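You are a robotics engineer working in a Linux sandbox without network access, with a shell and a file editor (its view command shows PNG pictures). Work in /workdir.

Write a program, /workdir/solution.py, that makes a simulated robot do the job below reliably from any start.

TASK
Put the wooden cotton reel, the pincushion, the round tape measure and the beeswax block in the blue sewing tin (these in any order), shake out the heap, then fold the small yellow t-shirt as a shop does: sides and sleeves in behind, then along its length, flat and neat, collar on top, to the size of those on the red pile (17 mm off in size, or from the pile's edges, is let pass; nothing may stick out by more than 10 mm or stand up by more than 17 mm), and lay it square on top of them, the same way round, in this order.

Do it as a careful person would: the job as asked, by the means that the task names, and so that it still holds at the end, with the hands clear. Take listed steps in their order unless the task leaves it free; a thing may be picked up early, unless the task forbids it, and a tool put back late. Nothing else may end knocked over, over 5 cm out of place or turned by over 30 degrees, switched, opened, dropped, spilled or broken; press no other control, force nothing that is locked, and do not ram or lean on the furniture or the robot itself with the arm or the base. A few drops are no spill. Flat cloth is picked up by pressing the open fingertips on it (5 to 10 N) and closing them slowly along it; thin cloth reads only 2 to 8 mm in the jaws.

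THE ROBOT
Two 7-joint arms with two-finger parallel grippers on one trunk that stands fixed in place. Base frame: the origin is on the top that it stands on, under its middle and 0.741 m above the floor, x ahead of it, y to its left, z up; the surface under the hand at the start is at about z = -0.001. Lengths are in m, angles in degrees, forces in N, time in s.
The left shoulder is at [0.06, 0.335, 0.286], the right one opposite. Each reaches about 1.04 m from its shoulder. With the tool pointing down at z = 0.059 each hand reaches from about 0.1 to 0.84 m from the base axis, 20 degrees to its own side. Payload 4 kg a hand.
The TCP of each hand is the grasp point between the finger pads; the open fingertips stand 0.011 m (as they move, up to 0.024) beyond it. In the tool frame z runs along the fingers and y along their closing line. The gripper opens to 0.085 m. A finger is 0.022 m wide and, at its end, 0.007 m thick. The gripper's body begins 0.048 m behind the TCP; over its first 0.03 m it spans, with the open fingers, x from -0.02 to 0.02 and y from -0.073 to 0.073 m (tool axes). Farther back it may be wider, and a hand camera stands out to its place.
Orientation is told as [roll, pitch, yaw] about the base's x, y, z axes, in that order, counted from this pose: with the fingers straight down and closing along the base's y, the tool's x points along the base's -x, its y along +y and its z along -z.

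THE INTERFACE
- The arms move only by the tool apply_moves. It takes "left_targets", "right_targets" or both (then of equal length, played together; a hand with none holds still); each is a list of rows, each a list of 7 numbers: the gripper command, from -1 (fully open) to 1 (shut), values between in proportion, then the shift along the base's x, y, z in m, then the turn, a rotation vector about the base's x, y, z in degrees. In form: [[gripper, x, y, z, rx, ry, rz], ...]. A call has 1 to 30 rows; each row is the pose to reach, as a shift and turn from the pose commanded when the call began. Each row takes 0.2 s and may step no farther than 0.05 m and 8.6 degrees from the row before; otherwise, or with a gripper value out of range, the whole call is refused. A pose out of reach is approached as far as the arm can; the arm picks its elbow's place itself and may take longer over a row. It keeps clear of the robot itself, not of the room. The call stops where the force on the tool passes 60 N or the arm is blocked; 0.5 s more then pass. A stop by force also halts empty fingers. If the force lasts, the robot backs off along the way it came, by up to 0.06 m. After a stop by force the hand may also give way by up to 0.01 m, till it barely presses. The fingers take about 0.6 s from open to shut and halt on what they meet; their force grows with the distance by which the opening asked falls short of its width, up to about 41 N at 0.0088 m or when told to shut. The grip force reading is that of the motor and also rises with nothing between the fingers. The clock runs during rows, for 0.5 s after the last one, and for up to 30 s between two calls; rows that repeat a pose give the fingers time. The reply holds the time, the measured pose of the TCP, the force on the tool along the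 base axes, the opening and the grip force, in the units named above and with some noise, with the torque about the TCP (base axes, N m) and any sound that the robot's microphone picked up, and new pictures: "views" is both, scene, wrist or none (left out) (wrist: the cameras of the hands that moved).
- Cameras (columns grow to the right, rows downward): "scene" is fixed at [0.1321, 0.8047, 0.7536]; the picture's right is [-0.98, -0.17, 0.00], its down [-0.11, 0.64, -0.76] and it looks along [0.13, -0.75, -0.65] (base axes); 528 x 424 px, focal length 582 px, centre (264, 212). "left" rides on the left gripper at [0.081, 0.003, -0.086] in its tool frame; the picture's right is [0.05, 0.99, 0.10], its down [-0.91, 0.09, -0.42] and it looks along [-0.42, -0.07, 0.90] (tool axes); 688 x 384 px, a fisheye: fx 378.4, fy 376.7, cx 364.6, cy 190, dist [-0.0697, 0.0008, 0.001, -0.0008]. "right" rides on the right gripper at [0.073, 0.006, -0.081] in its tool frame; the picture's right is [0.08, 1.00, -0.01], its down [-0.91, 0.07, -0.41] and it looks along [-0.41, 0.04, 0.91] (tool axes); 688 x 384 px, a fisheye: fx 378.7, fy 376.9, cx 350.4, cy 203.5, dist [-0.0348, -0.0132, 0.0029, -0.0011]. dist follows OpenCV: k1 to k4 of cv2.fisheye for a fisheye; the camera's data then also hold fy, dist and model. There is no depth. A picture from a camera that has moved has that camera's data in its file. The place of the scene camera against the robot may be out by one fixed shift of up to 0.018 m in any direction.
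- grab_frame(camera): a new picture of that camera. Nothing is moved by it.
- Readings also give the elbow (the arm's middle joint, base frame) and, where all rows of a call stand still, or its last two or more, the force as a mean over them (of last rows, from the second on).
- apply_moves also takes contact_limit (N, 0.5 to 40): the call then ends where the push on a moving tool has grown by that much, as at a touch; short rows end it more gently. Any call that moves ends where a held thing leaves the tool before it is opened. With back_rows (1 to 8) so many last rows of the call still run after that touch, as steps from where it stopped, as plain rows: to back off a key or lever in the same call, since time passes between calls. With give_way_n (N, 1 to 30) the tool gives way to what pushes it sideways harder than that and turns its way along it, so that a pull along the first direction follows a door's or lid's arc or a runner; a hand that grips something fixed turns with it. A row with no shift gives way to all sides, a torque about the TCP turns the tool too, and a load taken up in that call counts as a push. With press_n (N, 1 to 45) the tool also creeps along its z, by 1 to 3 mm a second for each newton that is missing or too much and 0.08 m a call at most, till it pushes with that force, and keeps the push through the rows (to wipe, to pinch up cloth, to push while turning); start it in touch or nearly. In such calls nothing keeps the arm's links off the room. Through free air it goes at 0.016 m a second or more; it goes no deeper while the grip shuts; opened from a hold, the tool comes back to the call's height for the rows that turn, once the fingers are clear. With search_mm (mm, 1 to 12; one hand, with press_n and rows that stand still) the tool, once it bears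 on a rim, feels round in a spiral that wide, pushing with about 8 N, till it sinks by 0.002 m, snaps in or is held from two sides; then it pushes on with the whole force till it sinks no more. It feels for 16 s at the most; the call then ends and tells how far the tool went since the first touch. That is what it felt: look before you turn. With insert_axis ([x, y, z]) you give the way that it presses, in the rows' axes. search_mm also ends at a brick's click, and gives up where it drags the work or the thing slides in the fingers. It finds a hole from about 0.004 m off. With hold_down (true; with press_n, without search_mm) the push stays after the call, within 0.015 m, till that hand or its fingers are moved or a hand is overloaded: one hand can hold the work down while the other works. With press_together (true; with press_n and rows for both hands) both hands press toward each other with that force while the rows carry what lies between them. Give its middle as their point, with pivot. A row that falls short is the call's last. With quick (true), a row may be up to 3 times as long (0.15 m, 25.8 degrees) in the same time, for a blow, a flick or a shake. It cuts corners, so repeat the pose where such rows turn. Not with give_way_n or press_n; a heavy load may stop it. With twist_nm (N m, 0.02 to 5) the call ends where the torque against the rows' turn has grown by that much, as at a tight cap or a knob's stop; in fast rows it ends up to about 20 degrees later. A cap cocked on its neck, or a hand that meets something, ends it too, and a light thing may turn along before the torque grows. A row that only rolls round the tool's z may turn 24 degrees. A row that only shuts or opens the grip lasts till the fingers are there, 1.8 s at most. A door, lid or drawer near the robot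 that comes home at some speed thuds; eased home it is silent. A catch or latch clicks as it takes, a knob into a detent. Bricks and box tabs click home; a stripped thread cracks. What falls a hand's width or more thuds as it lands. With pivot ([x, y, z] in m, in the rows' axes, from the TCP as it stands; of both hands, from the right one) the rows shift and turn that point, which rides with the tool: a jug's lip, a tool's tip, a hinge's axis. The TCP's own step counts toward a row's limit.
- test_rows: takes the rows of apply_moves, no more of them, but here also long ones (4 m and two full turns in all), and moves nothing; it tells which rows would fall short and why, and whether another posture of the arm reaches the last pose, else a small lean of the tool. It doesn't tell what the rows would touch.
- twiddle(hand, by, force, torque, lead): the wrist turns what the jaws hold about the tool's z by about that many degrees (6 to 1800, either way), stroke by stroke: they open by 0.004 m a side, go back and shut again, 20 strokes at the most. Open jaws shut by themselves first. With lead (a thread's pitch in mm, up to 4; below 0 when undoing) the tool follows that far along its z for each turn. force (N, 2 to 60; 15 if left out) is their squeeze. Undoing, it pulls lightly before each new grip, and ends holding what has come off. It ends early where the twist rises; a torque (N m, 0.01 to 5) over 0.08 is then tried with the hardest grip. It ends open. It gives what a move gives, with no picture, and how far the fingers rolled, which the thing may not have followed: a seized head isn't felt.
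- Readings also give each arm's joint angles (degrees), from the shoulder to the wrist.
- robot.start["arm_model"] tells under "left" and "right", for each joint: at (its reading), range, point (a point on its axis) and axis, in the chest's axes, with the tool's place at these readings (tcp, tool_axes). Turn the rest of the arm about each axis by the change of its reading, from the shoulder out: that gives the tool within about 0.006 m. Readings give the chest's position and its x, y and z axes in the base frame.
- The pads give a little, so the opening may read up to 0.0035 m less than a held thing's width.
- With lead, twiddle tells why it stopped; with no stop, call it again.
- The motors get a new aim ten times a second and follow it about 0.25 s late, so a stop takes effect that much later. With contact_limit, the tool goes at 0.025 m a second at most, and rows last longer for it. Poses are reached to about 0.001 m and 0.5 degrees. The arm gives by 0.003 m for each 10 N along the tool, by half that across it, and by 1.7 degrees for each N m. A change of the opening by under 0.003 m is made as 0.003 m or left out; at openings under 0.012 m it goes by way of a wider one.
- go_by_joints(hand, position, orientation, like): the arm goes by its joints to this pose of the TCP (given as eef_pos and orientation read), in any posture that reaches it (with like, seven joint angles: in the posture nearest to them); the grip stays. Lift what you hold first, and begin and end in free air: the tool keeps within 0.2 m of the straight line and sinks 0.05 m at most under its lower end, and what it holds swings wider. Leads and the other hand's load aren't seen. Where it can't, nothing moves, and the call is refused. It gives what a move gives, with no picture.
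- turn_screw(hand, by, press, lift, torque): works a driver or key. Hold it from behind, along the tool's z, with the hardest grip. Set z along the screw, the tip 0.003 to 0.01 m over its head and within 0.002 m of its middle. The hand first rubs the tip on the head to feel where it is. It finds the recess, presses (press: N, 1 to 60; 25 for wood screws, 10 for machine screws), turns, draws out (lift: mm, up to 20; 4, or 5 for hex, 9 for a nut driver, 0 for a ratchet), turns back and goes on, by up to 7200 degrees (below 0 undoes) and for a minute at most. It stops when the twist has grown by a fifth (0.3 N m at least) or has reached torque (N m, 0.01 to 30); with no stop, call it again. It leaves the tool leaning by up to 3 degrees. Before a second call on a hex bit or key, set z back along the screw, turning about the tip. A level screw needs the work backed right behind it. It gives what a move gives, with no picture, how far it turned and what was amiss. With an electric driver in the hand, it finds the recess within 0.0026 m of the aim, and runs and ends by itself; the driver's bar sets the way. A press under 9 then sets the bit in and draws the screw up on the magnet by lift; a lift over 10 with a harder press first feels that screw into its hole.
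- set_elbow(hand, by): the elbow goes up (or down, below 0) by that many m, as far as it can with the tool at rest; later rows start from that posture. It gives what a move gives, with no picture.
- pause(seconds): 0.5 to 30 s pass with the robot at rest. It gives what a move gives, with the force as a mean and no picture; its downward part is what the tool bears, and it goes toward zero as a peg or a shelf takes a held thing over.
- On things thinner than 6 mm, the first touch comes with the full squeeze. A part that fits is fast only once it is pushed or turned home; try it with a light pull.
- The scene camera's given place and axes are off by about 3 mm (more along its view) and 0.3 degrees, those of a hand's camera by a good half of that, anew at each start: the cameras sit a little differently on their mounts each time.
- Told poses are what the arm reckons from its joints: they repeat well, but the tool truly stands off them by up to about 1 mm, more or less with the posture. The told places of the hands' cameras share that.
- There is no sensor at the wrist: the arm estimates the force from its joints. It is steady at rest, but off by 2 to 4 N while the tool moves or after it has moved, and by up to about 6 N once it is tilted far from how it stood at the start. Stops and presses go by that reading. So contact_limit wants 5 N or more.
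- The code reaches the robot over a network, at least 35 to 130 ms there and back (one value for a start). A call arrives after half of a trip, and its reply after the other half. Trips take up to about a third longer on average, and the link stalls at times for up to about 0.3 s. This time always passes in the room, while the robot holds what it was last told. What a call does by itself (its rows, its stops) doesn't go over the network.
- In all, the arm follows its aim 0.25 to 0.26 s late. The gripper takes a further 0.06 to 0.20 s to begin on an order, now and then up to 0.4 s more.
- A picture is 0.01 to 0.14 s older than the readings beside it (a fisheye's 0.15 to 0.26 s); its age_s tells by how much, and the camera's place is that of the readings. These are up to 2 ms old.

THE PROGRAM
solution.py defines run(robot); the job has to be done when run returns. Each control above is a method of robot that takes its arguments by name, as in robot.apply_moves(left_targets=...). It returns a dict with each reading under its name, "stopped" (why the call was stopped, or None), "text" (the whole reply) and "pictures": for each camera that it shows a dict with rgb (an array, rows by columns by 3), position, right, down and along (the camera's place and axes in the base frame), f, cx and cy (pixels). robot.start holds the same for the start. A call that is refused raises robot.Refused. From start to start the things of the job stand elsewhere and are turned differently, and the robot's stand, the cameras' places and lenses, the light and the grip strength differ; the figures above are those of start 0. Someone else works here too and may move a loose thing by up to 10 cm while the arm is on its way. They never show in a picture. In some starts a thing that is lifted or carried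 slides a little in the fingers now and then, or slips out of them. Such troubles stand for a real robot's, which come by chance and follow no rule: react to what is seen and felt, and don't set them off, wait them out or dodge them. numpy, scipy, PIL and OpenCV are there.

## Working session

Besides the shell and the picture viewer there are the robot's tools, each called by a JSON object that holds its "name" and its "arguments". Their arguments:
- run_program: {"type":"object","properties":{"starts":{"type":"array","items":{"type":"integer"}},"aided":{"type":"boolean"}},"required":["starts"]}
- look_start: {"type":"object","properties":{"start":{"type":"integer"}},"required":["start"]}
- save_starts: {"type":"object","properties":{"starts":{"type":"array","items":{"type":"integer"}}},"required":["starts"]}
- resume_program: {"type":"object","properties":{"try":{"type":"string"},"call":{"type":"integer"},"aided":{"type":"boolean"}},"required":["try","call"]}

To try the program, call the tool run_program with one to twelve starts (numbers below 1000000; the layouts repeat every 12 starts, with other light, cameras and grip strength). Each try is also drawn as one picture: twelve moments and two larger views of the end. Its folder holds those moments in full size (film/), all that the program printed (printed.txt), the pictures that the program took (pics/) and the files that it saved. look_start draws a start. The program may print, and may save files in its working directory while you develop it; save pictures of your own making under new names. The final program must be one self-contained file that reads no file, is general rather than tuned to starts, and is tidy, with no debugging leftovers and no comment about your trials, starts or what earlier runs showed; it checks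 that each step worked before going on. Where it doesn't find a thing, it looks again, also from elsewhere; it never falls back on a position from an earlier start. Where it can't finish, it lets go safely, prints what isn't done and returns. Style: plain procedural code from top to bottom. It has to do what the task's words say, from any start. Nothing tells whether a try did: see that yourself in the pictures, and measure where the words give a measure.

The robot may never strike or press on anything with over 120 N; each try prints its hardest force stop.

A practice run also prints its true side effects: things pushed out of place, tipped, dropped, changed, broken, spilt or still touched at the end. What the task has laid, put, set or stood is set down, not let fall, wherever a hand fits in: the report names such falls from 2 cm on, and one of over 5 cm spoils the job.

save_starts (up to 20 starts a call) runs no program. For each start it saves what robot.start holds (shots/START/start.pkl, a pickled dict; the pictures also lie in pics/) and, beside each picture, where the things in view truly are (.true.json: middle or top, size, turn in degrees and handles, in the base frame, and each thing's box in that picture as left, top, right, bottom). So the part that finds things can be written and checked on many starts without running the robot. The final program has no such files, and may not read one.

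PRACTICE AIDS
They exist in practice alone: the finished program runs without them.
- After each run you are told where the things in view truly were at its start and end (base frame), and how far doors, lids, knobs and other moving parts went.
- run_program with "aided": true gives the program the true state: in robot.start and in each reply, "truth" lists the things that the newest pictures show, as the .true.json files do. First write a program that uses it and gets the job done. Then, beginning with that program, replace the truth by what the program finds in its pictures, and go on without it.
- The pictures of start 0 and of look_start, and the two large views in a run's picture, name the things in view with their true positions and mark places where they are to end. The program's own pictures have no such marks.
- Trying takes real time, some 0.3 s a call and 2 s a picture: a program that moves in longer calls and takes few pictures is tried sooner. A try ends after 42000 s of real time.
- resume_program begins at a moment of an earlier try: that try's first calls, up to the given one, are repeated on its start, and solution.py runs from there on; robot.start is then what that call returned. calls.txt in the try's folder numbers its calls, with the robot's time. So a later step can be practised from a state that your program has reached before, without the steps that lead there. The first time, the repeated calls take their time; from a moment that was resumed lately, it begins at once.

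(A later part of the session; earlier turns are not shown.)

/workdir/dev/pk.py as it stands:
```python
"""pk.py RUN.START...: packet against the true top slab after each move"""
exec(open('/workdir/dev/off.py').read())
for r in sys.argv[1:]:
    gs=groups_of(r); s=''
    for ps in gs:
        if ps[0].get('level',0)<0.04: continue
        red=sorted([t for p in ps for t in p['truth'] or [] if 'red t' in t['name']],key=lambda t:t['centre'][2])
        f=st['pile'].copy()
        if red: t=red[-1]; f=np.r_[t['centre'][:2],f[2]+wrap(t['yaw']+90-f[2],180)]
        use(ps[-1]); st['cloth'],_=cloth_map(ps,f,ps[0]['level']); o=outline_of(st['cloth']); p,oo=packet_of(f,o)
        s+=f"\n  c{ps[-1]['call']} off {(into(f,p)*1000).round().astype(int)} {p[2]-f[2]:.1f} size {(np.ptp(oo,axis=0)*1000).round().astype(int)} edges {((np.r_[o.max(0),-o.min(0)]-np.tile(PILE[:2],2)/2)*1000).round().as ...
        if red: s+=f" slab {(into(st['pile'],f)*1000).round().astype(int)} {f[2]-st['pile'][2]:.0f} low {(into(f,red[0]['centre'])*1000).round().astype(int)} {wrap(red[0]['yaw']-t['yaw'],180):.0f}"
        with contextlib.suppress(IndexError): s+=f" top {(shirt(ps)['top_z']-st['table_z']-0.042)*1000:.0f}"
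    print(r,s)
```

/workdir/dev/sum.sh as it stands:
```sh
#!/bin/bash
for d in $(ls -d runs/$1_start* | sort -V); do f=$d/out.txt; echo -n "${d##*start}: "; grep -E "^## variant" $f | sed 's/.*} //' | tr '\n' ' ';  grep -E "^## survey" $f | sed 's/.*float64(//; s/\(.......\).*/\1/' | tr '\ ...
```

{"name": "run_program", "arguments": {"starts": [0,1,2,3,4,5,6,7,8,9,10,11], "aided": true}}

```text
start 0: the program ran to its end; ended at 505 s after 186 calls; force stops 0; side effects: none; picture: runs/031_start0/film.png
truly, at the start (base frame, m): wooden cotton reel middle [0.423, 0.25, 0.031], turned 168.0 degrees; blue sewing tin inside top [0.415, 0.13, 0.014], turned 97.0 degrees; pincushion middle [0.454, 0.296, 0.03], turned 8.0 degrees; round tape measure middle [0.363, 0.304, 0.019], turned -3.0 degrees; beeswax block middle [0.333, 0.249, 0.02], turned 60.0 degrees; small yellow t-shirt middle [0.125, 0.166, 0.031], its own corners (two of the hem, then the upper outer ends) [[0.135, 0.086, 0.001], [0.121, 0.158, 0.001], [0.223, 0.223, 0.0], [0.051, 0.104, 0.0]], the middle of its top edge [0.142, 0.253, 0.005], 21% lying open; blue sewing tin middle [0.415, 0.13, 0.028], turned 97.0 degrees; mending board middle [0.407, 0.199, 0.005], turned -83.0 degrees; folded red t-shirt middle [0.081, 0.527, 0.031], turned -99.0 degrees; dark willow basket middle [0.402, -0.233, 0.037], turned 14.0 degrees; folded red t-shirt middle [0.08, 0.523, 0.009], turned -101.0 degrees
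truly, at the end (base frame, m): wooden cotton reel middle [0.446, 0.163, 0.035], turned 166.0 degrees; blue sewing tin inside top [0.415, 0.126, 0.014], turned 97.0 degrees; pincushion middle [0.379, 0.156, 0.034], turned 16.0 degrees; round tape measure middle [0.387, 0.095, 0.023], turned 3.0 degrees; beeswax block middle [0.457, 0.099, 0.024], turned 97.0 degrees; small yellow t-shirt middle [0.076, 0.525, 0.054], its own corners (two of the hem, then the upper outer ends) [[0.148, 0.531, 0.049], [0.147, 0.476, 0.05], [0.086, 0.452, 0.05], [0.12, 0.578, 0.055]], the middle of its top edge [0.174, 0.497, 0.032], 27% lying open; blue sewing tin middle [0.415, 0.126, 0.028], turned 97.0 degrees; mending board middle [0.407, 0.199, 0.005], turned -83.0 degrees; folded red t-shirt middle [0.057, 0.533, 0.031], turned -98.0 degrees; dark willow basket middle [0.402, -0.233, 0.037], turned 14.0 degrees; folded red t-shirt middle [0.079, 0.523, 0.009], turned -101.0 degrees

start 1: the program ran to its end; ended at 526 s after 208 calls; force stops 0; side effects: none; picture: runs/031_start1/film.png
truly, at the start (base frame, m): wooden cotton reel middle [0.469, 0.173, 0.023], turned -149.0 degrees; blue sewing tin inside top [0.49, 0.042, 0.006], turned 107.0 degrees; pincushion middle [0.472, 0.23, 0.022], turned 50.0 degrees; round tape measure middle [0.393, 0.204, 0.011], turned -54.0 degrees; beeswax block middle [0.424, 0.135, 0.012], turned 85.0 degrees; small yellow t-shirt middle [0.168, 0.163, 0.023], its own corners (two of the hem, then the upper outer ends) [[0.149, 0.084, -0.007], [0.162, 0.157, -0.008], [0.28, 0.183, -0.008], [0.078, 0.129, -0.008]], the middle of its top edge [0.213, 0.239, -0.003], 21% lying open; blue sewing tin middle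 [0.49, 0.042, 0.02], turned 107.0 degrees; blue shorts middle [0.417, 0.742, 0.043], its own corners (two of the hem, then the upper outer ends) [[0.432, 0.802, 0.012], [0.341, 0.737, 0.012], [0.316, 0.751, 0.037], [0.416, 0.843, 0.016]], the middle of its top edge [0.336, 0.712, 0.056], 19% lying open; dark willow basket middle [0.391, -0.208, 0.029], turned 12.0 degrees; mending board middle [0.469, 0.109, -0.003], turned -73.0 degrees; wicker basket middle [0.409, 0.736, 0.029], turned 25.0 degrees
truly, at the end (base frame, m): wooden cotton reel middle [0.518, 0.082, 0.027], turned -118.0 degrees; blue sewing tin inside top [0.493, 0.044, 0.006], turned 107.0 degrees; pincushion middle [0.453, 0.062, 0.026], turned 58.0 degrees; round tape measure middle [0.475, 0.006, 0.015], turned -53.0 degrees; beeswax block middle [0.536, 0.024, 0.016], turned 110.0 degrees; small yellow t-shirt middle [0.117, 0.535, 0.045], its own corners (two of the hem, then the upper outer ends) [[0.21, 0.543, 0.048], [0.185, 0.492, 0.047], [0.152, 0.469, 0.043], [0.133, 0.476, 0.056]], the middle of its top edge [0.223, 0.526, 0.033], 27% lying open; mending board middle [0.469, 0.109, -0.003], turned -73.0 degrees; blue sewing tin middle [0.493, 0.044, 0.02], turned 107.0 degrees; folded red t-shirt middle [0.107, 0.536, 0.022], turned -94.0 degrees; folded red t-shirt middle [0.116, 0.522, 0.001], turned -99.0 degrees; dark willow basket middle [0.391, -0.208, 0.029], turned 12.0 degrees; blue shorts middle [0.417, 0.742, 0.043], its own corners (two of the hem, then the upper outer ends) [[0.432, 0.802, 0.012], [0.341, 0.737, 0.012], [0.316, 0.751, 0.037], [0.416, 0.843, 0.016]], the middle of its top edge [0.336, 0.712, 0.056], 19% lying open

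start 2: the program ran to its end; ended at 424 s after 181 calls; force stops 0; side effects: none; picture: runs/031_start2/film.png
truly, at the start (base frame, m): wooden cotton reel middle [0.481, 0.24, 0.025], turned 55.0 degrees; blue sewing tin inside top [0.45, 0.138, 0.008], turned -84.0 degrees; pincushion middle [0.45, 0.32, 0.024], turned -138.0 degrees; round tape measure middle [0.371, 0.301, 0.013], turned 22.0 degrees; beeswax block middle [0.368, 0.236, 0.014], turned 25.0 degrees; small yellow t-shirt middle [0.153, 0.093, 0.024], its own corners (two of the hem, then the upper outer ends) [[0.177, 0.015, -0.006], [0.151, 0.084, -0.006], [0.242, 0.165, -0.006], [0.091, 0.02, -0.006]], the middle of its top edge [0.155, 0.182, -0.002], 21% lying open; blue sewing tin middle [0.45, 0.138, 0.021], turned -84.0 degrees; mending board middle [0.439, 0.198, -0.002], turned -78.0 degrees; dark willow basket middle [0.403, -0.25, 0.03], turned -20.0 degrees; blue shorts middle [0.331, 0.847, 0.044], its own corners (two of the hem, then the upper outer ends) [[0.353, 0.905, 0.014], [0.255, 0.852, 0.014], [0.232, 0.868, 0.038], [0.342, 0.947, 0.017]], the middle of its top edge [0.247, 0.827, 0.058], 20% lying open
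truly, at the end (base frame, m): wooden cotton reel middle [0.535, 0.858, 0.018], turned 138.0 degrees; blue sewing tin inside top [0.571, 0.822, -0.003], turned 3.0 degrees; pincushion middle [0.541, 0.788, 0.017], turned -55.0 degrees; round tape measure middle [0.604, 0.793, 0.006], turned 103.0 degrees; beeswax block middle [0.597, 0.863, 0.007], turned -177.0 degrees; small yellow t-shirt middle [0.422, 0.187, 0.006], its own corners (two of the hem, then the upper outer ends) [[0.392, -0.082, -0.001], [0.517, 0.163, 0.019], [0.272, 0.38, -0.003], [0.637, 0.111, 0.0]], the middle of its top edge [0.507, 0.342, 0.005], 66% lying open; folded red t-shirt middle [0.128, 0.543, 0.024], turned -96.0 degrees; folded red t-shirt middle [0.129, 0.531, 0.003], turned -98.0 degrees

start 3: the program ran to its end; ended at 536 s after 215 calls; force stops 0; side effects: none; picture: runs/031_start3/film.png
truly, at the start (base frame, m): wooden cotton reel middle [0.513, 0.202, 0.025], turned 99.0 degrees; blue sewing tin inside top [0.463, 0.102, 0.008], turned 91.0 degrees; pincushion middle [0.515, 0.264, 0.024], turned -179.0 degrees; round tape measure middle [0.406, 0.274, 0.013], turned 10.0 degrees; beeswax block middle [0.405, 0.216, 0.014], turned -171.0 degrees; small yellow t-shirt middle [0.213, 0.087, 0.024], its own corners (two of the hem, then the upper outer ends) [[0.209, 0.006, -0.006], [0.208, 0.08, -0.006], [0.321, 0.125, -0.006], [0.13, 0.04, -0.006]], the middle of its top edge [0.246, 0.17, -0.002], 21% lying open; blue sewing tin middle [0.463, 0.102, 0.021], turned 91.0 degrees; mending board middle [0.451, 0.16, -0.002], turned -90.0 degrees; folded red t-shirt middle [0.205, 0.502, 0.024], turned -85.0 degrees; dark willow basket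 middle [0.346, -0.235, 0.03], turned 30.0 degrees; folded red t-shirt middle [0.209, 0.503, 0.003], turned -86.0 degrees
truly, at the end (base frame, m): wooden cotton reel middle [0.498, 0.139, 0.029], turned 102.0 degrees; blue sewing tin inside top [0.461, 0.106, 0.008], turned 91.0 degrees; pincushion middle [0.43, 0.135, 0.028], turned -178.0 degrees; round tape measure middle [0.432, 0.072, 0.017], turned 11.0 degrees; beeswax block middle [0.5, 0.075, 0.018], turned -89.0 degrees; small yellow t-shirt middle [0.201, 0.499, 0.048], its own corners (two of the hem, then the upper outer ends) [[0.293, 0.524, 0.044], [0.28, 0.482, 0.044], [0.241, 0.539, 0.051], [0.202, 0.481, 0.048]], the middle of its top edge [0.304, 0.51, 0.039], 24% lying open; blue sewing tin middle [0.461, 0.106, 0.021], turned 91.0 degrees; mending board middle [0.451, 0.16, -0.002], turned -90.0 degrees; folded red t-shirt middle [0.191, 0.505, 0.024], turned -80.0 degrees; dark willow basket middle [0.346, -0.235, 0.03], turned 30.0 degrees

start 4: the program ran to its end; ended at 396 s after 152 calls; force stops 0; side effects: none; picture: runs/031_start4/film.png
truly, at the start (base frame, m): wooden cotton reel middle [0.48, -0.374, 0.026], turned -80.0 degrees; blue sewing tin inside top [0.448, -0.483, 0.009], turned 88.0 degrees; pincushion middle [0.503, -0.293, 0.025], turned -141.0 degrees; round tape measure middle [0.422, -0.298, 0.014], turned -178.0 degrees; beeswax block middle [0.394, -0.371, 0.015], turned -83.0 degrees; small yellow t-shirt middle [0.158, -0.46, 0.026], its own corners (two of the hem, then the upper outer ends) [[0.159, -0.541, -0.004], [0.154, -0.467, -0.005], [0.263, -0.415, -0.005], [0.078, -0.513, -0.005]], the middle of its top edge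 [0.184, -0.375, 0.0], 21% lying open; blue sewing tin middle [0.448, -0.483, 0.023], turned 88.0 degrees; mending board middle [0.45, -0.413, 0.0], turned -92.0 degrees; blue shorts middle [0.388, 0.218, 0.046], its own corners (two of the hem, then the upper outer ends) [[0.399, 0.28, 0.015], [0.312, 0.209, 0.015], [0.286, 0.221, 0.04], [0.38, 0.319, 0.019]], the middle of its top edge [0.309, 0.184, 0.059], 19% lying open; folded red t-shirt middle [0.201, -0.106, 0.025], turned -79.0 degrees
truly, at the end (base frame, m): wooden cotton reel middle [0.611, -0.827, 0.019], turned -170.0 degrees; blue sewing tin inside top [0.584, -0.793, -0.002], turned -1.0 degrees; pincushion middle [0.608, -0.759, 0.018], turned 129.0 degrees; round tape measure middle [0.548, -0.763, 0.007], turned 93.0 degrees; beeswax block middle [0.546, -0.829, 0.008], turned -180.0 degrees; small yellow t-shirt middle [0.419, -0.359, 0.007], its own corners (two of the hem, then the upper outer ends) [[0.187, -0.435, 0.002], [0.232, -0.219, -0.004], [0.559, -0.176, 0.008], [0.516, -0.374, 0.02]], the middle of its top edge [0.607, -0.425, -0.004], 69% lying open; folded red t-shirt middle [0.201, -0.106, 0.025], turned -79.0 degrees; folded red t-shirt middle [0.205, -0.105, 0.004], turned -80.0 degrees

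start 5: the program ran to its end; ended at 722 s after 276 calls; force stops 0; side effects: none; picture: runs/031_start5/film.png
truly, at the start (base frame, m): wooden cotton reel middle [0.493, 0.154, 0.031], turned 51.0 degrees; blue sewing tin inside top [0.452, 0.039, 0.014], turned 84.0 degrees; pincushion middle [0.533, 0.203, 0.03], turned 24.0 degrees; round tape measure middle [0.419, 0.219, 0.019], turned 4.0 degrees; beeswax block middle [0.435, 0.147, 0.02], turned -155.0 degrees; small yellow t-shirt middle [0.152, 0.1, 0.03], its own corners (two of the hem, then the upper outer ends) [[0.172, 0.021, 0.0], [0.15, 0.092, 0.0], [0.243, 0.169, 0.0], [0.087, 0.03, 0.0]], the middle of its top edge [0.158, 0.189, 0.005], 21% lying open; blue sewing tin middle [0.452, 0.039, 0.027], turned 84.0 degrees; mending board middle [0.459, 0.108, 0.004], turned -96.0 degrees; dark willow basket middle [0.339, -0.324, 0.036], turned -1.0 degrees; folded red t-shirt middle [0.179, 0.505, 0.03], turned -104.0 degrees; folded red t-shirt middle [0.179, 0.497, 0.009], turned -105.0 degrees
truly, at the end (base frame, m): wooden cotton reel middle [0.652, 0.688, 0.024], turned 137.0 degrees; blue sewing tin inside top [0.663, 0.735, 0.003], turned 126.0 degrees; pincushion middle [0.705, 0.728, 0.023], turned 70.0 degrees; round tape measure middle [0.669, 0.781, 0.012], turned 49.0 degrees; beeswax block middle [0.617, 0.738, 0.013], turned -54.0 degrees; small yellow t-shirt middle [0.375, 0.095, 0.014], its own corners (two of the hem, then the upper outer ends) [[0.372, 0.368, 0.013], [0.572, 0.175, 0.007], [0.41, -0.113, 0.009], [0.408, 0.062, 0.011]], the middle of its top edge [0.358, -0.06, 0.014], 55% lying open; mending board middle [0.451, 0.112, 0.004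], turned -99.0 degrees; folded red t-shirt middle [0.179, 0.504, 0.03], turned -104.0 degrees

start 6: the program ran to its end; ended at 273 s after 148 calls; force stops 0; side effects: none; picture: runs/031_start6/film.png
truly, at the start (base frame, m): wooden cotton reel middle [0.471, 0.147, 0.023], turned 156.0 degrees; blue sewing tin inside top [0.478, 0.024, 0.006], turned 124.0 degrees; pincushion middle [0.439, 0.198, 0.022], turned 138.0 degrees; round tape measure middle [0.38, 0.166, 0.011], turned 160.0 degrees; beeswax block middle [0.386, 0.081, 0.012], turned -141.0 degrees; small yellow t-shirt middle [0.184, 0.113, 0.023], its own corners (two of the hem, then the upper outer ends) [[0.181, 0.032, -0.007], [0.18, 0.105, -0.007], [0.292, 0.151, -0.008], [0.102, 0.064, -0.008]], the middle of its top edge [0.217, 0.196, -0.004], 21% lying open; blue sewing tin middle [0.478, 0.024, 0.02], turned 124.0 degrees; mending board middle [0.452, 0.078, -0.003], turned -67.0 degrees; blue shorts middle [0.444, 0.724, 0.043], its own corners (two of the hem, then the upper outer ends) [[0.507, 0.717, 0.012], [0.43, 0.798, 0.012], [0.44, 0.825, 0.037], [0.544, 0.738, 0.016]], the middle of its top edge [0.405, 0.8, 0.056], 20% lying open; dark willow basket middle [0.297, -0.299, 0.029], turned -14.0 degrees; wicker basket middle [0.437, 0.73, 0.029], turned -57.0 degrees; folded red t-shirt middle [0.171, 0.513, 0.022], turned -82.0 degrees; folded red t-shirt middle [0.176, 0.515, 0.001], turned -84.0 degrees
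truly, at the end (base frame, m): wooden cotton reel middle [0.491, 0.067, 0.027], turned 163.0 degrees; blue sewing tin inside top [0.479, 0.023, 0.006], turned 125.0 degrees; pincushion middle [0.434, 0.031, 0.026], turned 93.0 degrees; round tape measure middle [0.472, -0.018, 0.015], turned 165.0 degrees; beeswax block middle [0.386, 0.081, 0.012], turned -141.0 degrees; small yellow t-shirt middle [0.184, 0.113, 0.023], its own corners (two of the hem, then the upper outer ends) [[0.181, 0.032, -0.007], [0.18, 0.105, -0.007], [0.292, 0.151, -0.008], [0.102, 0.064, -0.008]], the middle of its top edge [0.217, 0.196, -0.004], 21% lying open; dark willow basket middle [0.297, -0.299, 0.029], turned -14.0 degrees; blue sewing tin middle [0.479, 0.023, 0.02], turned 125.0 degrees; folded red t-shirt middle [0.171, 0.513, 0.022], turned -82.0 degrees; mending board middle [0.452, 0.078, -0.003], turned -67.0 degrees; folded red t-shirt middle [0.176, 0.515, 0.001], turned -84.0 degrees

start 7: the program ran to its end; ended at 761 s after 306 calls; force stops 0; side effects: none; picture: runs/031_start7/film.png
truly, at the start (base frame, m): wooden cotton reel middle [0.332, 0.143, 0.026], turned 35.0 degrees; blue sewing tin inside top [0.395, 0.043, 0.009], turned 142.0 degrees; pincushion middle [0.247, 0.173, 0.025], turned 81.0 degrees; round tape measure middle [0.21, 0.102, 0.014], turned 67.0 degrees; beeswax block middle [0.285, 0.079, 0.015], turned -70.0 degrees; small yellow t-shirt middle [0.171, -0.161, 0.026], its own corners (two of the hem, then the upper outer ends) [[0.237, -0.208, -0.004], [0.174, -0.169, -0.004], [0.196, -0.05, -0.005], [0.167, -0.257, -0.005]], the middle of its top edge [0.117, -0.091, 0.0], 21% lying open; blue sewing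 tin middle [0.395, 0.043, 0.023], turned 142.0 degrees; dark willow basket middle [0.517, -0.305, 0.032], turned 36.0 degrees; mending board middle [0.33, 0.077, 0.0], turned -33.0 degrees
truly, at the end (base frame, m): wooden cotton reel middle [0.148, 0.393, 0.019], turned 115.0 degrees; blue sewing tin inside top [0.2, 0.387, -0.002], turned -140.0 degrees; pincushion middle [0.192, 0.34, 0.018], turned -169.0 degrees; round tape measure middle [0.239, 0.383, 0.007], turned 142.0 degrees; beeswax block middle [0.196, 0.431, 0.008], turned 40.0 degrees; small yellow t-shirt middle [-0.112, 0.139, 0.048], its own corners (two of the hem, then the upper outer ends) [[-0.081, 0.226, 0.052], [-0.021, 0.132, 0.045], [-0.033, 0.114, 0.051], [-0.06, 0.121, 0.056]], the middle of its top edge [-0.075, 0.247, 0.044], 29% lying open; folded red t-shirt middle [-0.11, 0.15, 0.026], turned -42.0 degrees; folded red t-shirt middle [-0.108, 0.154, 0.004], turned -43.0 degrees; blue shorts middle [-0.23, 0.429, 0.046], its own corners (two of the hem, then the upper outer ends) [[-0.21, 0.488, 0.016], [-0.305, 0.43, 0.016], [-0.33, 0.446, 0.04], [-0.223, 0.53, 0.019]], the middle of its top edge [-0.313, 0.406, 0.06], 19% lying open; wicker basket middle [-0.238, 0.424, 0.032], turned 21.0 degrees

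start 8: the program ran to its end; ended at 847 s after 312 calls; force stops 0; side effects: none; picture: runs/031_start8/film.png
truly, at the start (base frame, m): wooden cotton reel middle [0.518, -0.006, 0.032], turned -38.0 degrees; blue sewing tin inside top [0.421, -0.092, 0.015], turned 76.0 degrees; pincushion middle [0.519, 0.073, 0.031], turned 48.0 degrees; round tape measure middle [0.454, 0.085, 0.02], turned 134.0 degrees; beeswax block middle [0.406, 0.021, 0.021], turned -32.0 degrees; small yellow t-shirt middle [0.178, -0.023, 0.032], its own corners (two of the hem, then the upper outer ends) [[0.179, -0.104, 0.001], [0.174, -0.031, 0.001], [0.283, 0.022, 0.001], [0.098, -0.076, 0.001]], the middle of its top edge [0.205, 0.061, 0.006], 21% lying open; blue sewing tin middle [0.421, -0.092, 0.029], turned 76.0 degrees; mending board middle [0.451, -0.027, 0.006], turned -110.0 degrees; folded red t-shirt middle [0.273, 0.348, 0.031], turned -115.0 degrees; folded red t-shirt middle [0.271, 0.339, 0.01], turned -117.0 degrees; dark willow basket middle [0.268, -0.4, 0.038], turned -14.0 degrees
truly, at the end (base frame, m): wooden cotton reel middle [0.375, -0.108, 0.036], turned -41.0 degrees; blue sewing tin inside top [0.419, -0.089, 0.015], turned 76.0 degrees; pincushion middle [0.442, -0.125, 0.035], turned 104.0 degrees; round tape measure middle [0.456, -0.063, 0.024], turned 139.0 degrees; beeswax block middle [0.391, -0.05, 0.025], turned -104.0 degrees; small yellow t-shirt middle [0.282, 0.355, 0.053], its own corners (two of the hem, then the upper outer ends) [[0.403, 0.364, 0.052], [0.347, 0.292, 0.061], [0.308, 0.299, 0.052], [0.266, 0.34, 0.053]], the middle of its top edge [0.382, 0.318, 0.049], 27% lying open; blue sewing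 tin middle [0.419, -0.089, 0.029], turned 76.0 degrees; mending board middle [0.451, -0.027, 0.006], turned -110.0 degrees; dark willow basket middle [0.268, -0.4, 0.038], turned -14.0 degrees; blue shorts middle [0.458, 0.633, 0.052], its own corners (two of the hem, then the upper outer ends) [[0.519, 0.644, 0.021], [0.424, 0.701, 0.021], [0.426, 0.729, 0.046], [0.55, 0.674, 0.025]], the middle of its top edge [0.399, 0.696, 0.065], 20% lying open

start 9: the program ran to its end; ended at 376 s after 168 calls; force stops 0; side effects: none; picture: runs/031_start9/film.png
truly, at the start (base frame, m): wooden cotton reel middle [0.418, 0.3, 0.023], turned 77.0 degrees; blue sewing tin inside top [0.415, 0.177, 0.006], turned 111.0 degrees; pincushion middle [0.396, 0.352, 0.022], turned 87.0 degrees; round tape measure middle [0.289, 0.313, 0.011], turned -104.0 degrees; beeswax block middle [0.313, 0.256, 0.012], turned -174.0 degrees; small yellow t-shirt middle [0.102, 0.154, 0.023], its own corners (two of the hem, then the upper outer ends) [[0.108, 0.073, -0.007], [0.098, 0.146, -0.008], [0.204, 0.205, -0.008], [0.026, 0.096, -0.008]], the middle of its top edge [0.124, 0.24, -0.004], 21% lying open; blue sewing tin middle [0.415, 0.177, 0.02], turned 111.0 degrees; dark willow basket middle [0.348, -0.216, 0.029], turned -11.0 degrees; mending board middle [0.386, 0.233, -0.003], turned -65.0 degrees
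truly, at the end (base frame, m): wooden cotton reel middle [0.421, 0.926, 0.016], turned 68.0 degrees; blue sewing tin inside top [0.392, 0.892, -0.005], turned 101.0 degrees; pincushion middle [0.353, 0.92, 0.015], turned 80.0 degrees; round tape measure middle [0.369, 0.859, 0.004], turned -112.0 degrees; beeswax block middle [0.436, 0.865, 0.005], turned 102.0 degrees; small yellow t-shirt middle [0.373, 0.196, 0.004], its own corners (two of the hem, then the upper outer ends) [[0.377, -0.074, -0.005], [0.472, 0.181, 0.016], [0.187, 0.372, 0.004], [0.598, 0.159, -0.001]], the middle of its top edge [0.43, 0.363, 0.004], 67% lying open; mending board middle [0.386, 0.233, -0.003], turned -65.0 degrees; folded red t-shirt middle [-0.009, 0.503, 0.022], turned -77.0 degrees; folded red t-shirt middle [-0.005, 0.5, 0.001], turned -78.0 degrees

start 10: the program ran to its end; ended at 621 s after 230 calls; force stops 0; side effects: none; picture: runs/031_start10/film.png
truly, at the start (base frame, m): wooden cotton reel middle [0.477, 0.137, 0.028], turned 13.0 degrees; blue sewing tin inside top [0.41, 0.017, 0.011], turned 88.0 degrees; pincushion middle [0.461, 0.19, 0.027], turned -15.0 degrees; round tape measure middle [0.365, 0.191, 0.016], turned -57.0 degrees; beeswax block middle [0.37, 0.135, 0.017], turned -159.0 degrees; small yellow t-shirt middle [0.171, 0.076, 0.028], its own corners (two of the hem, then the upper outer ends) [[0.16, -0.005, -0.003], [0.165, 0.069, -0.003], [0.281, 0.105, -0.003], [0.084, 0.035, -0.003]], the middle of its top edge [0.21, 0.155, 0.001], 21% lying open; blue sewing tin middle [0.41, 0.017, 0.024], turned 88.0 degrees; mending board middle [0.413, 0.087, 0.001], turned -92.0 degrees; folded red t-shirt middle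 [0.191, 0.504, 0.027], turned -100.0 degrees; dark willow basket middle [0.314, -0.279, 0.033], turned -8.0 degrees; folded red t-shirt middle [0.192, 0.496, 0.006], turned -101.0 degrees
truly, at the end (base frame, m): wooden cotton reel middle [0.445, 0.045, 0.032], turned 10.0 degrees; blue sewing tin inside top [0.405, 0.016, 0.011], turned 88.0 degrees; pincushion middle [0.378, 0.047, 0.031], turned -17.0 degrees; round tape measure middle [0.376, -0.016, 0.02], turned -59.0 degrees; beeswax block middle [0.443, -0.015, 0.021], turned -92.0 degrees; small yellow t-shirt middle [0.184, 0.51, 0.049], its own corners (two of the hem, then the upper outer ends) [[0.284, 0.499, 0.047], [0.272, 0.439, 0.046], [0.203, 0.564, 0.047], [0.195, 0.508, 0.06]], the middle of its top edge [0.285, 0.491, 0.048], 28% lying open; blue sewing tin middle [0.405, 0.016, 0.024], turned 88.0 degrees; dark willow basket middle [0.314, -0.279, 0.033], turned -8.0 degrees; mending board middle [0.413, 0.087, 0.001], turned -92.0 degrees; folded red t-shirt middle [0.181, 0.505, 0.027], turned -99.0 degrees; folded red t-shirt middle [0.19, 0.497, 0.006], turned -101.0 degrees

start 11: the program ran to its end; ended at 736 s after 272 calls; force stops 0; side effects: none; picture: runs/031_start11/film.png
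truly, at the start (base frame, m): wooden cotton reel middle [0.36, 0.068, 0.026], turned -79.0 degrees; blue sewing tin inside top [0.39, -0.043, 0.009], turned -46.0 degrees; pincushion middle [0.321, 0.126, 0.025], turned -8.0 degrees; round tape measure middle [0.247, 0.062, 0.014], turned 72.0 degrees; beeswax block middle [0.304, 0.023, 0.015], turned 53.0 degrees; small yellow t-shirt middle [0.094, -0.114, 0.026], its own corners (two of the hem, then the upper outer ends) [[0.133, -0.186, -0.005], [0.094, -0.123, -0.005], [0.167, -0.026, -0.005], [0.048, -0.198, -0.005]], the middle of its top edge [0.079, -0.027, 0.0], 21% lying open; dark willow basket middle [0.471, -0.372, 0.032], turned 4.0 degrees; blue sewing tin middle [0.39, -0.043, 0.023], turned -46.0 degrees; mending board middle [0.352, 0.013, 0.0], turned -48.0 degrees
truly, at the end (base frame, m): wooden cotton reel middle [0.18, 0.501, 0.019], turned -40.0 degrees; blue sewing tin inside top [0.204, 0.461, -0.002], turned -11.0 degrees; pincushion middle [0.164, 0.437, 0.018], turned 30.0 degrees; round tape measure middle [0.227, 0.429, 0.007], turned 110.0 degrees; beeswax block middle [0.235, 0.497, 0.008], turned 169.0 degrees; small yellow t-shirt middle [-0.084, 0.16, 0.048], its own corners (two of the hem, then the upper outer ends) [[-0.047, 0.22, 0.047], [-0.01, 0.182, 0.044], [-0.02, 0.148, 0.048], [-0.016, 0.166, 0.057]], the middle of its top edge [-0.015, 0.254, 0.037], 29% lying open; folded red t-shirt middle [-0.089, 0.172, 0.025], turned -43.0 degrees; folded red t-shirt middle [-0.078, 0.176, 0.004], turned -47.0 degrees
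```

```bash
cd /workdir; dev/sum.sh 031 520; python3 dev/pk.py 031.{0,1,3,7,8,10,11}
```

```text
0: (0, -0.001) -0.0003 ov 0.9;ov 0.93;ov 0.9;ov 0.88;ov 0.88;ov 0.86;real total 1867;
1: (1, -0.009) -0.0089 ov 0.92;ov 0.96;ov 0.92;ov 0.89;ov 0.87;ov 0.89;ov 0.9;real total 2014;
2: (2, -0.007) -0.0089 ov 0.9;cost 2014 g;AGAIN: the arms do not reach;ov 0.89;ov 0.89;cost 2011 g;AGAIN: the arms do not reach;ov 0.88;ov 0.91;cost 2012 g;AGAIN: the arms do not reach;ov 0.91; put_shirt_away;<run_path>.Failed: the shirt could not be folded;real total 1718;
3: (3, -0.007) -0.0064 ov 0.91;ov 0.94;ov 0.86;ov 0.84;ov 0.83;ov 0.83;ov 0.82;real total 1957;
4: (4, -0.006) -0.0054 ov 0.92;ov 0.96;AGAIN: a side is not folded in straight;ov 0.46;ov 0.4;ov 0.66;cost 3041 spread;AGAIN: the arms do not reach;ov 0.46;ov 0.4;ov 0.66;cost 3036 spread;AGAIN: the arms do not reach;ov 0.46;ov 0.4;ov 0.66; put_shirt_away;<run_path>.Failed: the shirt could not be folded;real total 1368;
5: (5, -0.001) -0.0006 ov 0.9;ov 0.92;ov 0.91;ov 0.89;ov 0.93;ov 0.91;ov 0.91;ov 0.9;ov 0.9;ov 0.89;ov 0.88;AGAIN: the shirt does not come to lie square on the pile;ov 0.0;ov 0.0;ov 0.0;ov 0.46;AGAIN: the shirt is still tangled;ov 0.46;ov 0.37;ov 0.31;ov 0.58;AGAIN: the shirt is still tangled;ov 0.59;ov 0.67;ov 0.38; put_shirt_away;<run_path>.Failed: the shirt could not be folded;real total 3099;
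6: (6, -0.009) -0.0081  fill_tin;<run_path>.Failed: not in the tin: beeswax;real total 281;
7: (7, -0.006) -0.0057 ov 0.88;cost 2029 g;AGAIN: the arms do not reach;ov 0.88;ov 0.88;ov 0.94;ov 0.89;ov 0.88;ov 0.88;ov 0.86;ov 0.85;ov 0.86;ov 0.86;ov 0.86;ov 0.86;AGAIN: the shirt does not come to lie square on the pile;ov 0.0;ov 0.0;ov 0.0;AGAIN: the fingers find no cloth;ov 0.0;ov 0.0;ov 0.0; put_shirt_away;<run_path>.Failed: the shirt could not be folded;real total 2934;
8: (8, 0.0) 0.00069 ov 0.92;ov 0.93;AGAIN: the front of the shirt is not on top;ov 0.34;ov 0.34;ov 0.5;AGAIN: the fingers find no cloth;ov 0.18;ov 0.1;ov 0.07;ov 0.87;ov 0.9;ov 0.86;ov 0.87;ov 0.89;ov 0.86;ov 0.9;ov 0.88;real total 3032;
9: (9, -0.009) -0.0087 ov 0.92;cost 2026 g;AGAIN: the arms do not reach;ov 0.91;ov 0.91;cost 2017 g;AGAIN: the arms do not reach;ov 0.92;ov 0.91;cost 2027 g;AGAIN: the arms do not reach;ov 0.92; put_shirt_away;<run_path>.Failed: the shirt could not be folded;real total 1545;
10: (10, -0.004) -0.0040 ov 0.92;ov 0.93;ov 0.82;ov 0.88;ov 0.86;ov 0.87;ov 0.86;ov 0.86;ov 0.84;ov 0.85;real total 2280;
11: (11, -0.006) -0.0056 ov 0.9;ov 0.95;ov 0.91;ov 0.84;ov 0.9;ov 0.92;ov 0.9;ov 0.89;ov 0.89;ov 0.89;ov 0.9;AGAIN: the shirt does not come to lie square on the pile;ov 0.0;ov 0.0;ov 0.0;cost 1038 spread;AGAIN: the arms do not reach;ov 0.0;ov 0.0;ov 0.0;cost 1038 spread;AGAIN: the arms do not reach;ov 0.0;ov 0.0;ov 0.0; put_shirt_away;<run_path>.Failed: the shirt could not be folded;real total 2593;
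031.0 
  c153 off [24 -9] -2.1 size [230 183] edges [ 20 -10 -21   8] slab [-21   4] 0 low [23 -7] -3 top 33
  c160 off [25 -9] -2.8 size [230 190] edges [ 20  -8 -21   6] slab [-21   4] 0 low [23 -7] -3 top 32
  c167 off [24 -9] -2.2 size [227 193] edges [ 18  -7 -23   6] slab [-21   4] 0 low [23 -7] -3 top 33
031.1 
  c166 off [19  3] -1.3 size [229 189] edges [ 18  -1 -16   2] slab [-8  2] 3 low [ 10 -14] -5 top 38
  c173 off [19  3] -2.3 size [230 192] edges [ 20  -1 -16   6] slab [-8  2] 3 low [ 10 -14] -5 top 37
  c180 off [15  4] -4.8 size [229 193] edges [ 18   6 -12   8] slab [-8  2] 3 low [ 10 -14] -5 top 37
  c189 off [14  1] -3.4 size [228 187] edges [ 16   4 -12   2] slab [-8  1] 3 low [ 10 -13] -5 top 37
031.3 
  c167 off [21 -6] -8.3 size [228 180] edges [ 22  -7 -16  13] slab [-11   3] 5 low [16 -4] -5 top 35
  c176 off [19 -7] -6.3 size [222 180] edges [ 18  -8 -19  11] slab [-11   3] 5 low [16 -4] -5 top 36
  c185 off [19 -5] -6.5 size [224 179] edges [ 13  -8 -19  10] slab [-11   3] 5 low [16 -4] -5 top 36
  c194 off [14 -5] -3.8 size [218 176] edges [  7 -12 -19   4] slab [-11   3] 5 low [16 -4] -5 top 37
031.7 
  c208 off [ 56 -14] -9.8 size [259 270] edges [ 52  24 -30  60] slab [0 2] -0 low [4 1] -1 top 38
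  c218 off [ 12 -10] -18.3 size [241 200] edges [20  4  2 32] slab [0 2] -0 low [0 0] 0 top 41
  c226 off [14 -7] -15.4 size [234 214] edges [18  6 -3 27] slab [0 2] -0 low [0 0] 0 top 34
  c237 off [13 -5] -13.6 size [231 219] edges [ 7  6 -3 25] slab [0 2] -0 low [4 1] -1 top 40
  c247 off [-3 -8] -1.7 size [240 219] edges [-3  6 11 24] slab [0 2] -0 low [4 1] -1 top 40
  c255 off [-2 -7] -1.4 size [238 220] edges [-1  8  7 24] slab [0 2] -0 low [4 1] -1 top 39
  c264 off [-1 -5] -0.7 size [237 222] edges [ 2 10  5 24] slab [0 2] -0 low [4 1] -1 top 38
  c274 off [ 0 -3] -2.3 size [239 227] edges [ 4 13  5 24] slab [0 2] -0 low [4 1] -1 top 36
031.8 
  c259 off [6 5] 1.5 size [228 190] edges [-1  6 -3 -5] slab [6 0] 1 low [ -5 -14] -4 top 42
  c267 off [4 7] 1.6 size [226 196] edges [-3 11 -3 -5] slab [6 0] 0 low [ -5 -14] -3 top 41
  c274 off [0 0] 1.7 size [217 208] edges [-9 11 -5  8] slab [5 0] 0 low [ -4 -14] -3 top 38
  c281 off [-5 -1] -0.4 size [224 208] edges [-10   6   5  13] slab [5 0] 0 low [ -4 -14] -3 top 36
  c288 off [-7  1] -1.3 size [221 211] edges [-12  11   5  10] slab [5 0] 0 low [ -4 -14] -3 top 34
031.10 
  c166 off [16 -3] -1.4 size [220 195] edges [  9  -1 -19   6] slab [-7 -4] 0 low [10 -6] -2 top 42
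  c173 off [18  1] -2.8 size [214 205] edges [  9   8 -23   6] slab [-7 -4] 0 low [10 -6] -2 top 41
  c183 off [ 9 -3] 4.0 size [220 204] edges [ 5  6 -9 10] slab [-7 -4] 0 low [10 -6] -2 top 41
  c190 off [13 -8] 2.9 size [218 208] edges [  7   4 -16  16] slab [-7 -4] 0 low [10 -6] -2 top 41
  c197 off [ 7 -1] 4.2 size [217 210] edges [  2  11 -10  10] slab [-7 -4] 0 low [10 -6] -2 top 40
  c204 off [13 -6] 2.5 size [213 212] edges [  5   8 -19  16] slab [-7 -4] 0 low [10 -6] -2 top 40
  c211 off [7 6] -1.6 size [215 208] edges [ -3  13 -14   6] slab [-7 -4] 0 low [10 -6] -2 top 37
031.11 
  c186 off [ 54 -18] -4.3 size [249 268] edges [ 48  10 -32  70] slab [-7  6] 2 low [10 -5] -3 top 38
  c196 off [18 -9] -15.1 size [228 188] edges [28  2 -5 27] slab [-10   6] 5 low [10 -5] -4 top 39
  c206 off [ 15 -10] -10.8 size [232 197] edges [20 -3 -5 22] slab [-10   6] 5 low [10 -5] -4 top 39
  c215 off [14 -8] -9.3 size [231 197] edges [16  2 -5 18] slab [-10   6] 5 low [0 0] 0 top 38
  c225 off [18 -8] -10.1 size [237 202] edges [20 -5 -7 18] slab [-10   6] 5 low [0 0] 0 top 38
  c234 off [ 18 -10] -9.9 size [237 202] edges [20 -7 -7 18] slab [-10   6] 5 low [0 0] 0 top 39
  c243 off [  4 -11] 0.3 size [246 200] edges [ 9 -1  7 11] slab [-10   6] 5 low [10 -5] -4 top 41
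  c252 off [ 5 -6] 0.3 size [242 202] edges [ 9  4  4 10] slab [-10   6] 5 low [0 0] 0 top 37
```

```bash
cd /workdir && python3 dev/sc.py 0.25 0.9 c8 :5,6,7,-1 031.0 031.1 031.3 031.5 031.10 031.11 031.7:8,9,10,11 031.8:4,5,6 031.4:4; for s in 2 9 7; do grep -A3 -m1 "^cost 20" runs/031_start$s/out.txt | cut -c1-150; done
```

```text
cost 2014 g
why r1/24 s 1003 room 0.053 other 0.153 joint 4 miss 0.038 [  45   77   -3   14    2   88 -109] [0.598 0.209 0.041]
why r2/24 s 1006 room 0.012 other 0.193 joint 5 miss 0.009 [  37   82  -11   15   -5   80 -101] [ 0.598  0.209 -0.009]
goal {'left': (array([-10.745,  16.02 ,   0.   , 123.434,   3.447,  48.165,  16.346]), array([0.329, 0.395, 0.121])), 'right': (array([  47.441,   60.
cost 2026 g
why r1/24 s 1000 room 0.041 other 0.152 joint 15 miss 0.027 [  48   73    3   25  -10   80 -103] [0.54  0.253 0.041]
why r2/24 s 1009 room 0.011 other 0.170 joint 1 miss 0.000 [  43   83   -1   11  -15   83 -100] [ 0.54   0.253 -0.009]
goal {'left': (array([-16.885,  13.968,   0.   , 129.402,  -0.627,  52.629,  -1.344]), array([0.25 , 0.383, 0.121])), 'right': (array([  45.286,   63.
cost 2029 g
why l1/23 s 1005 room 0.043 other 0.077 joint 2 miss 0.000 [  0  35  -5 143 -32  35  -6] [0.151 0.208 0.044]
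why l2/23 s 1012 room 0.024 other 0.093 joint -5 miss 0.000 [  0  42 -17 150 -46   9   0] [ 0.151  0.208 -0.006]
goal {'left': (array([ 21.532,  22.   ,   0.   , 130.415, -15.738,  61.038, -42.636]), array([0.151, 0.208, 0.124])), 'right': (array([50.27 , 55.301,
```

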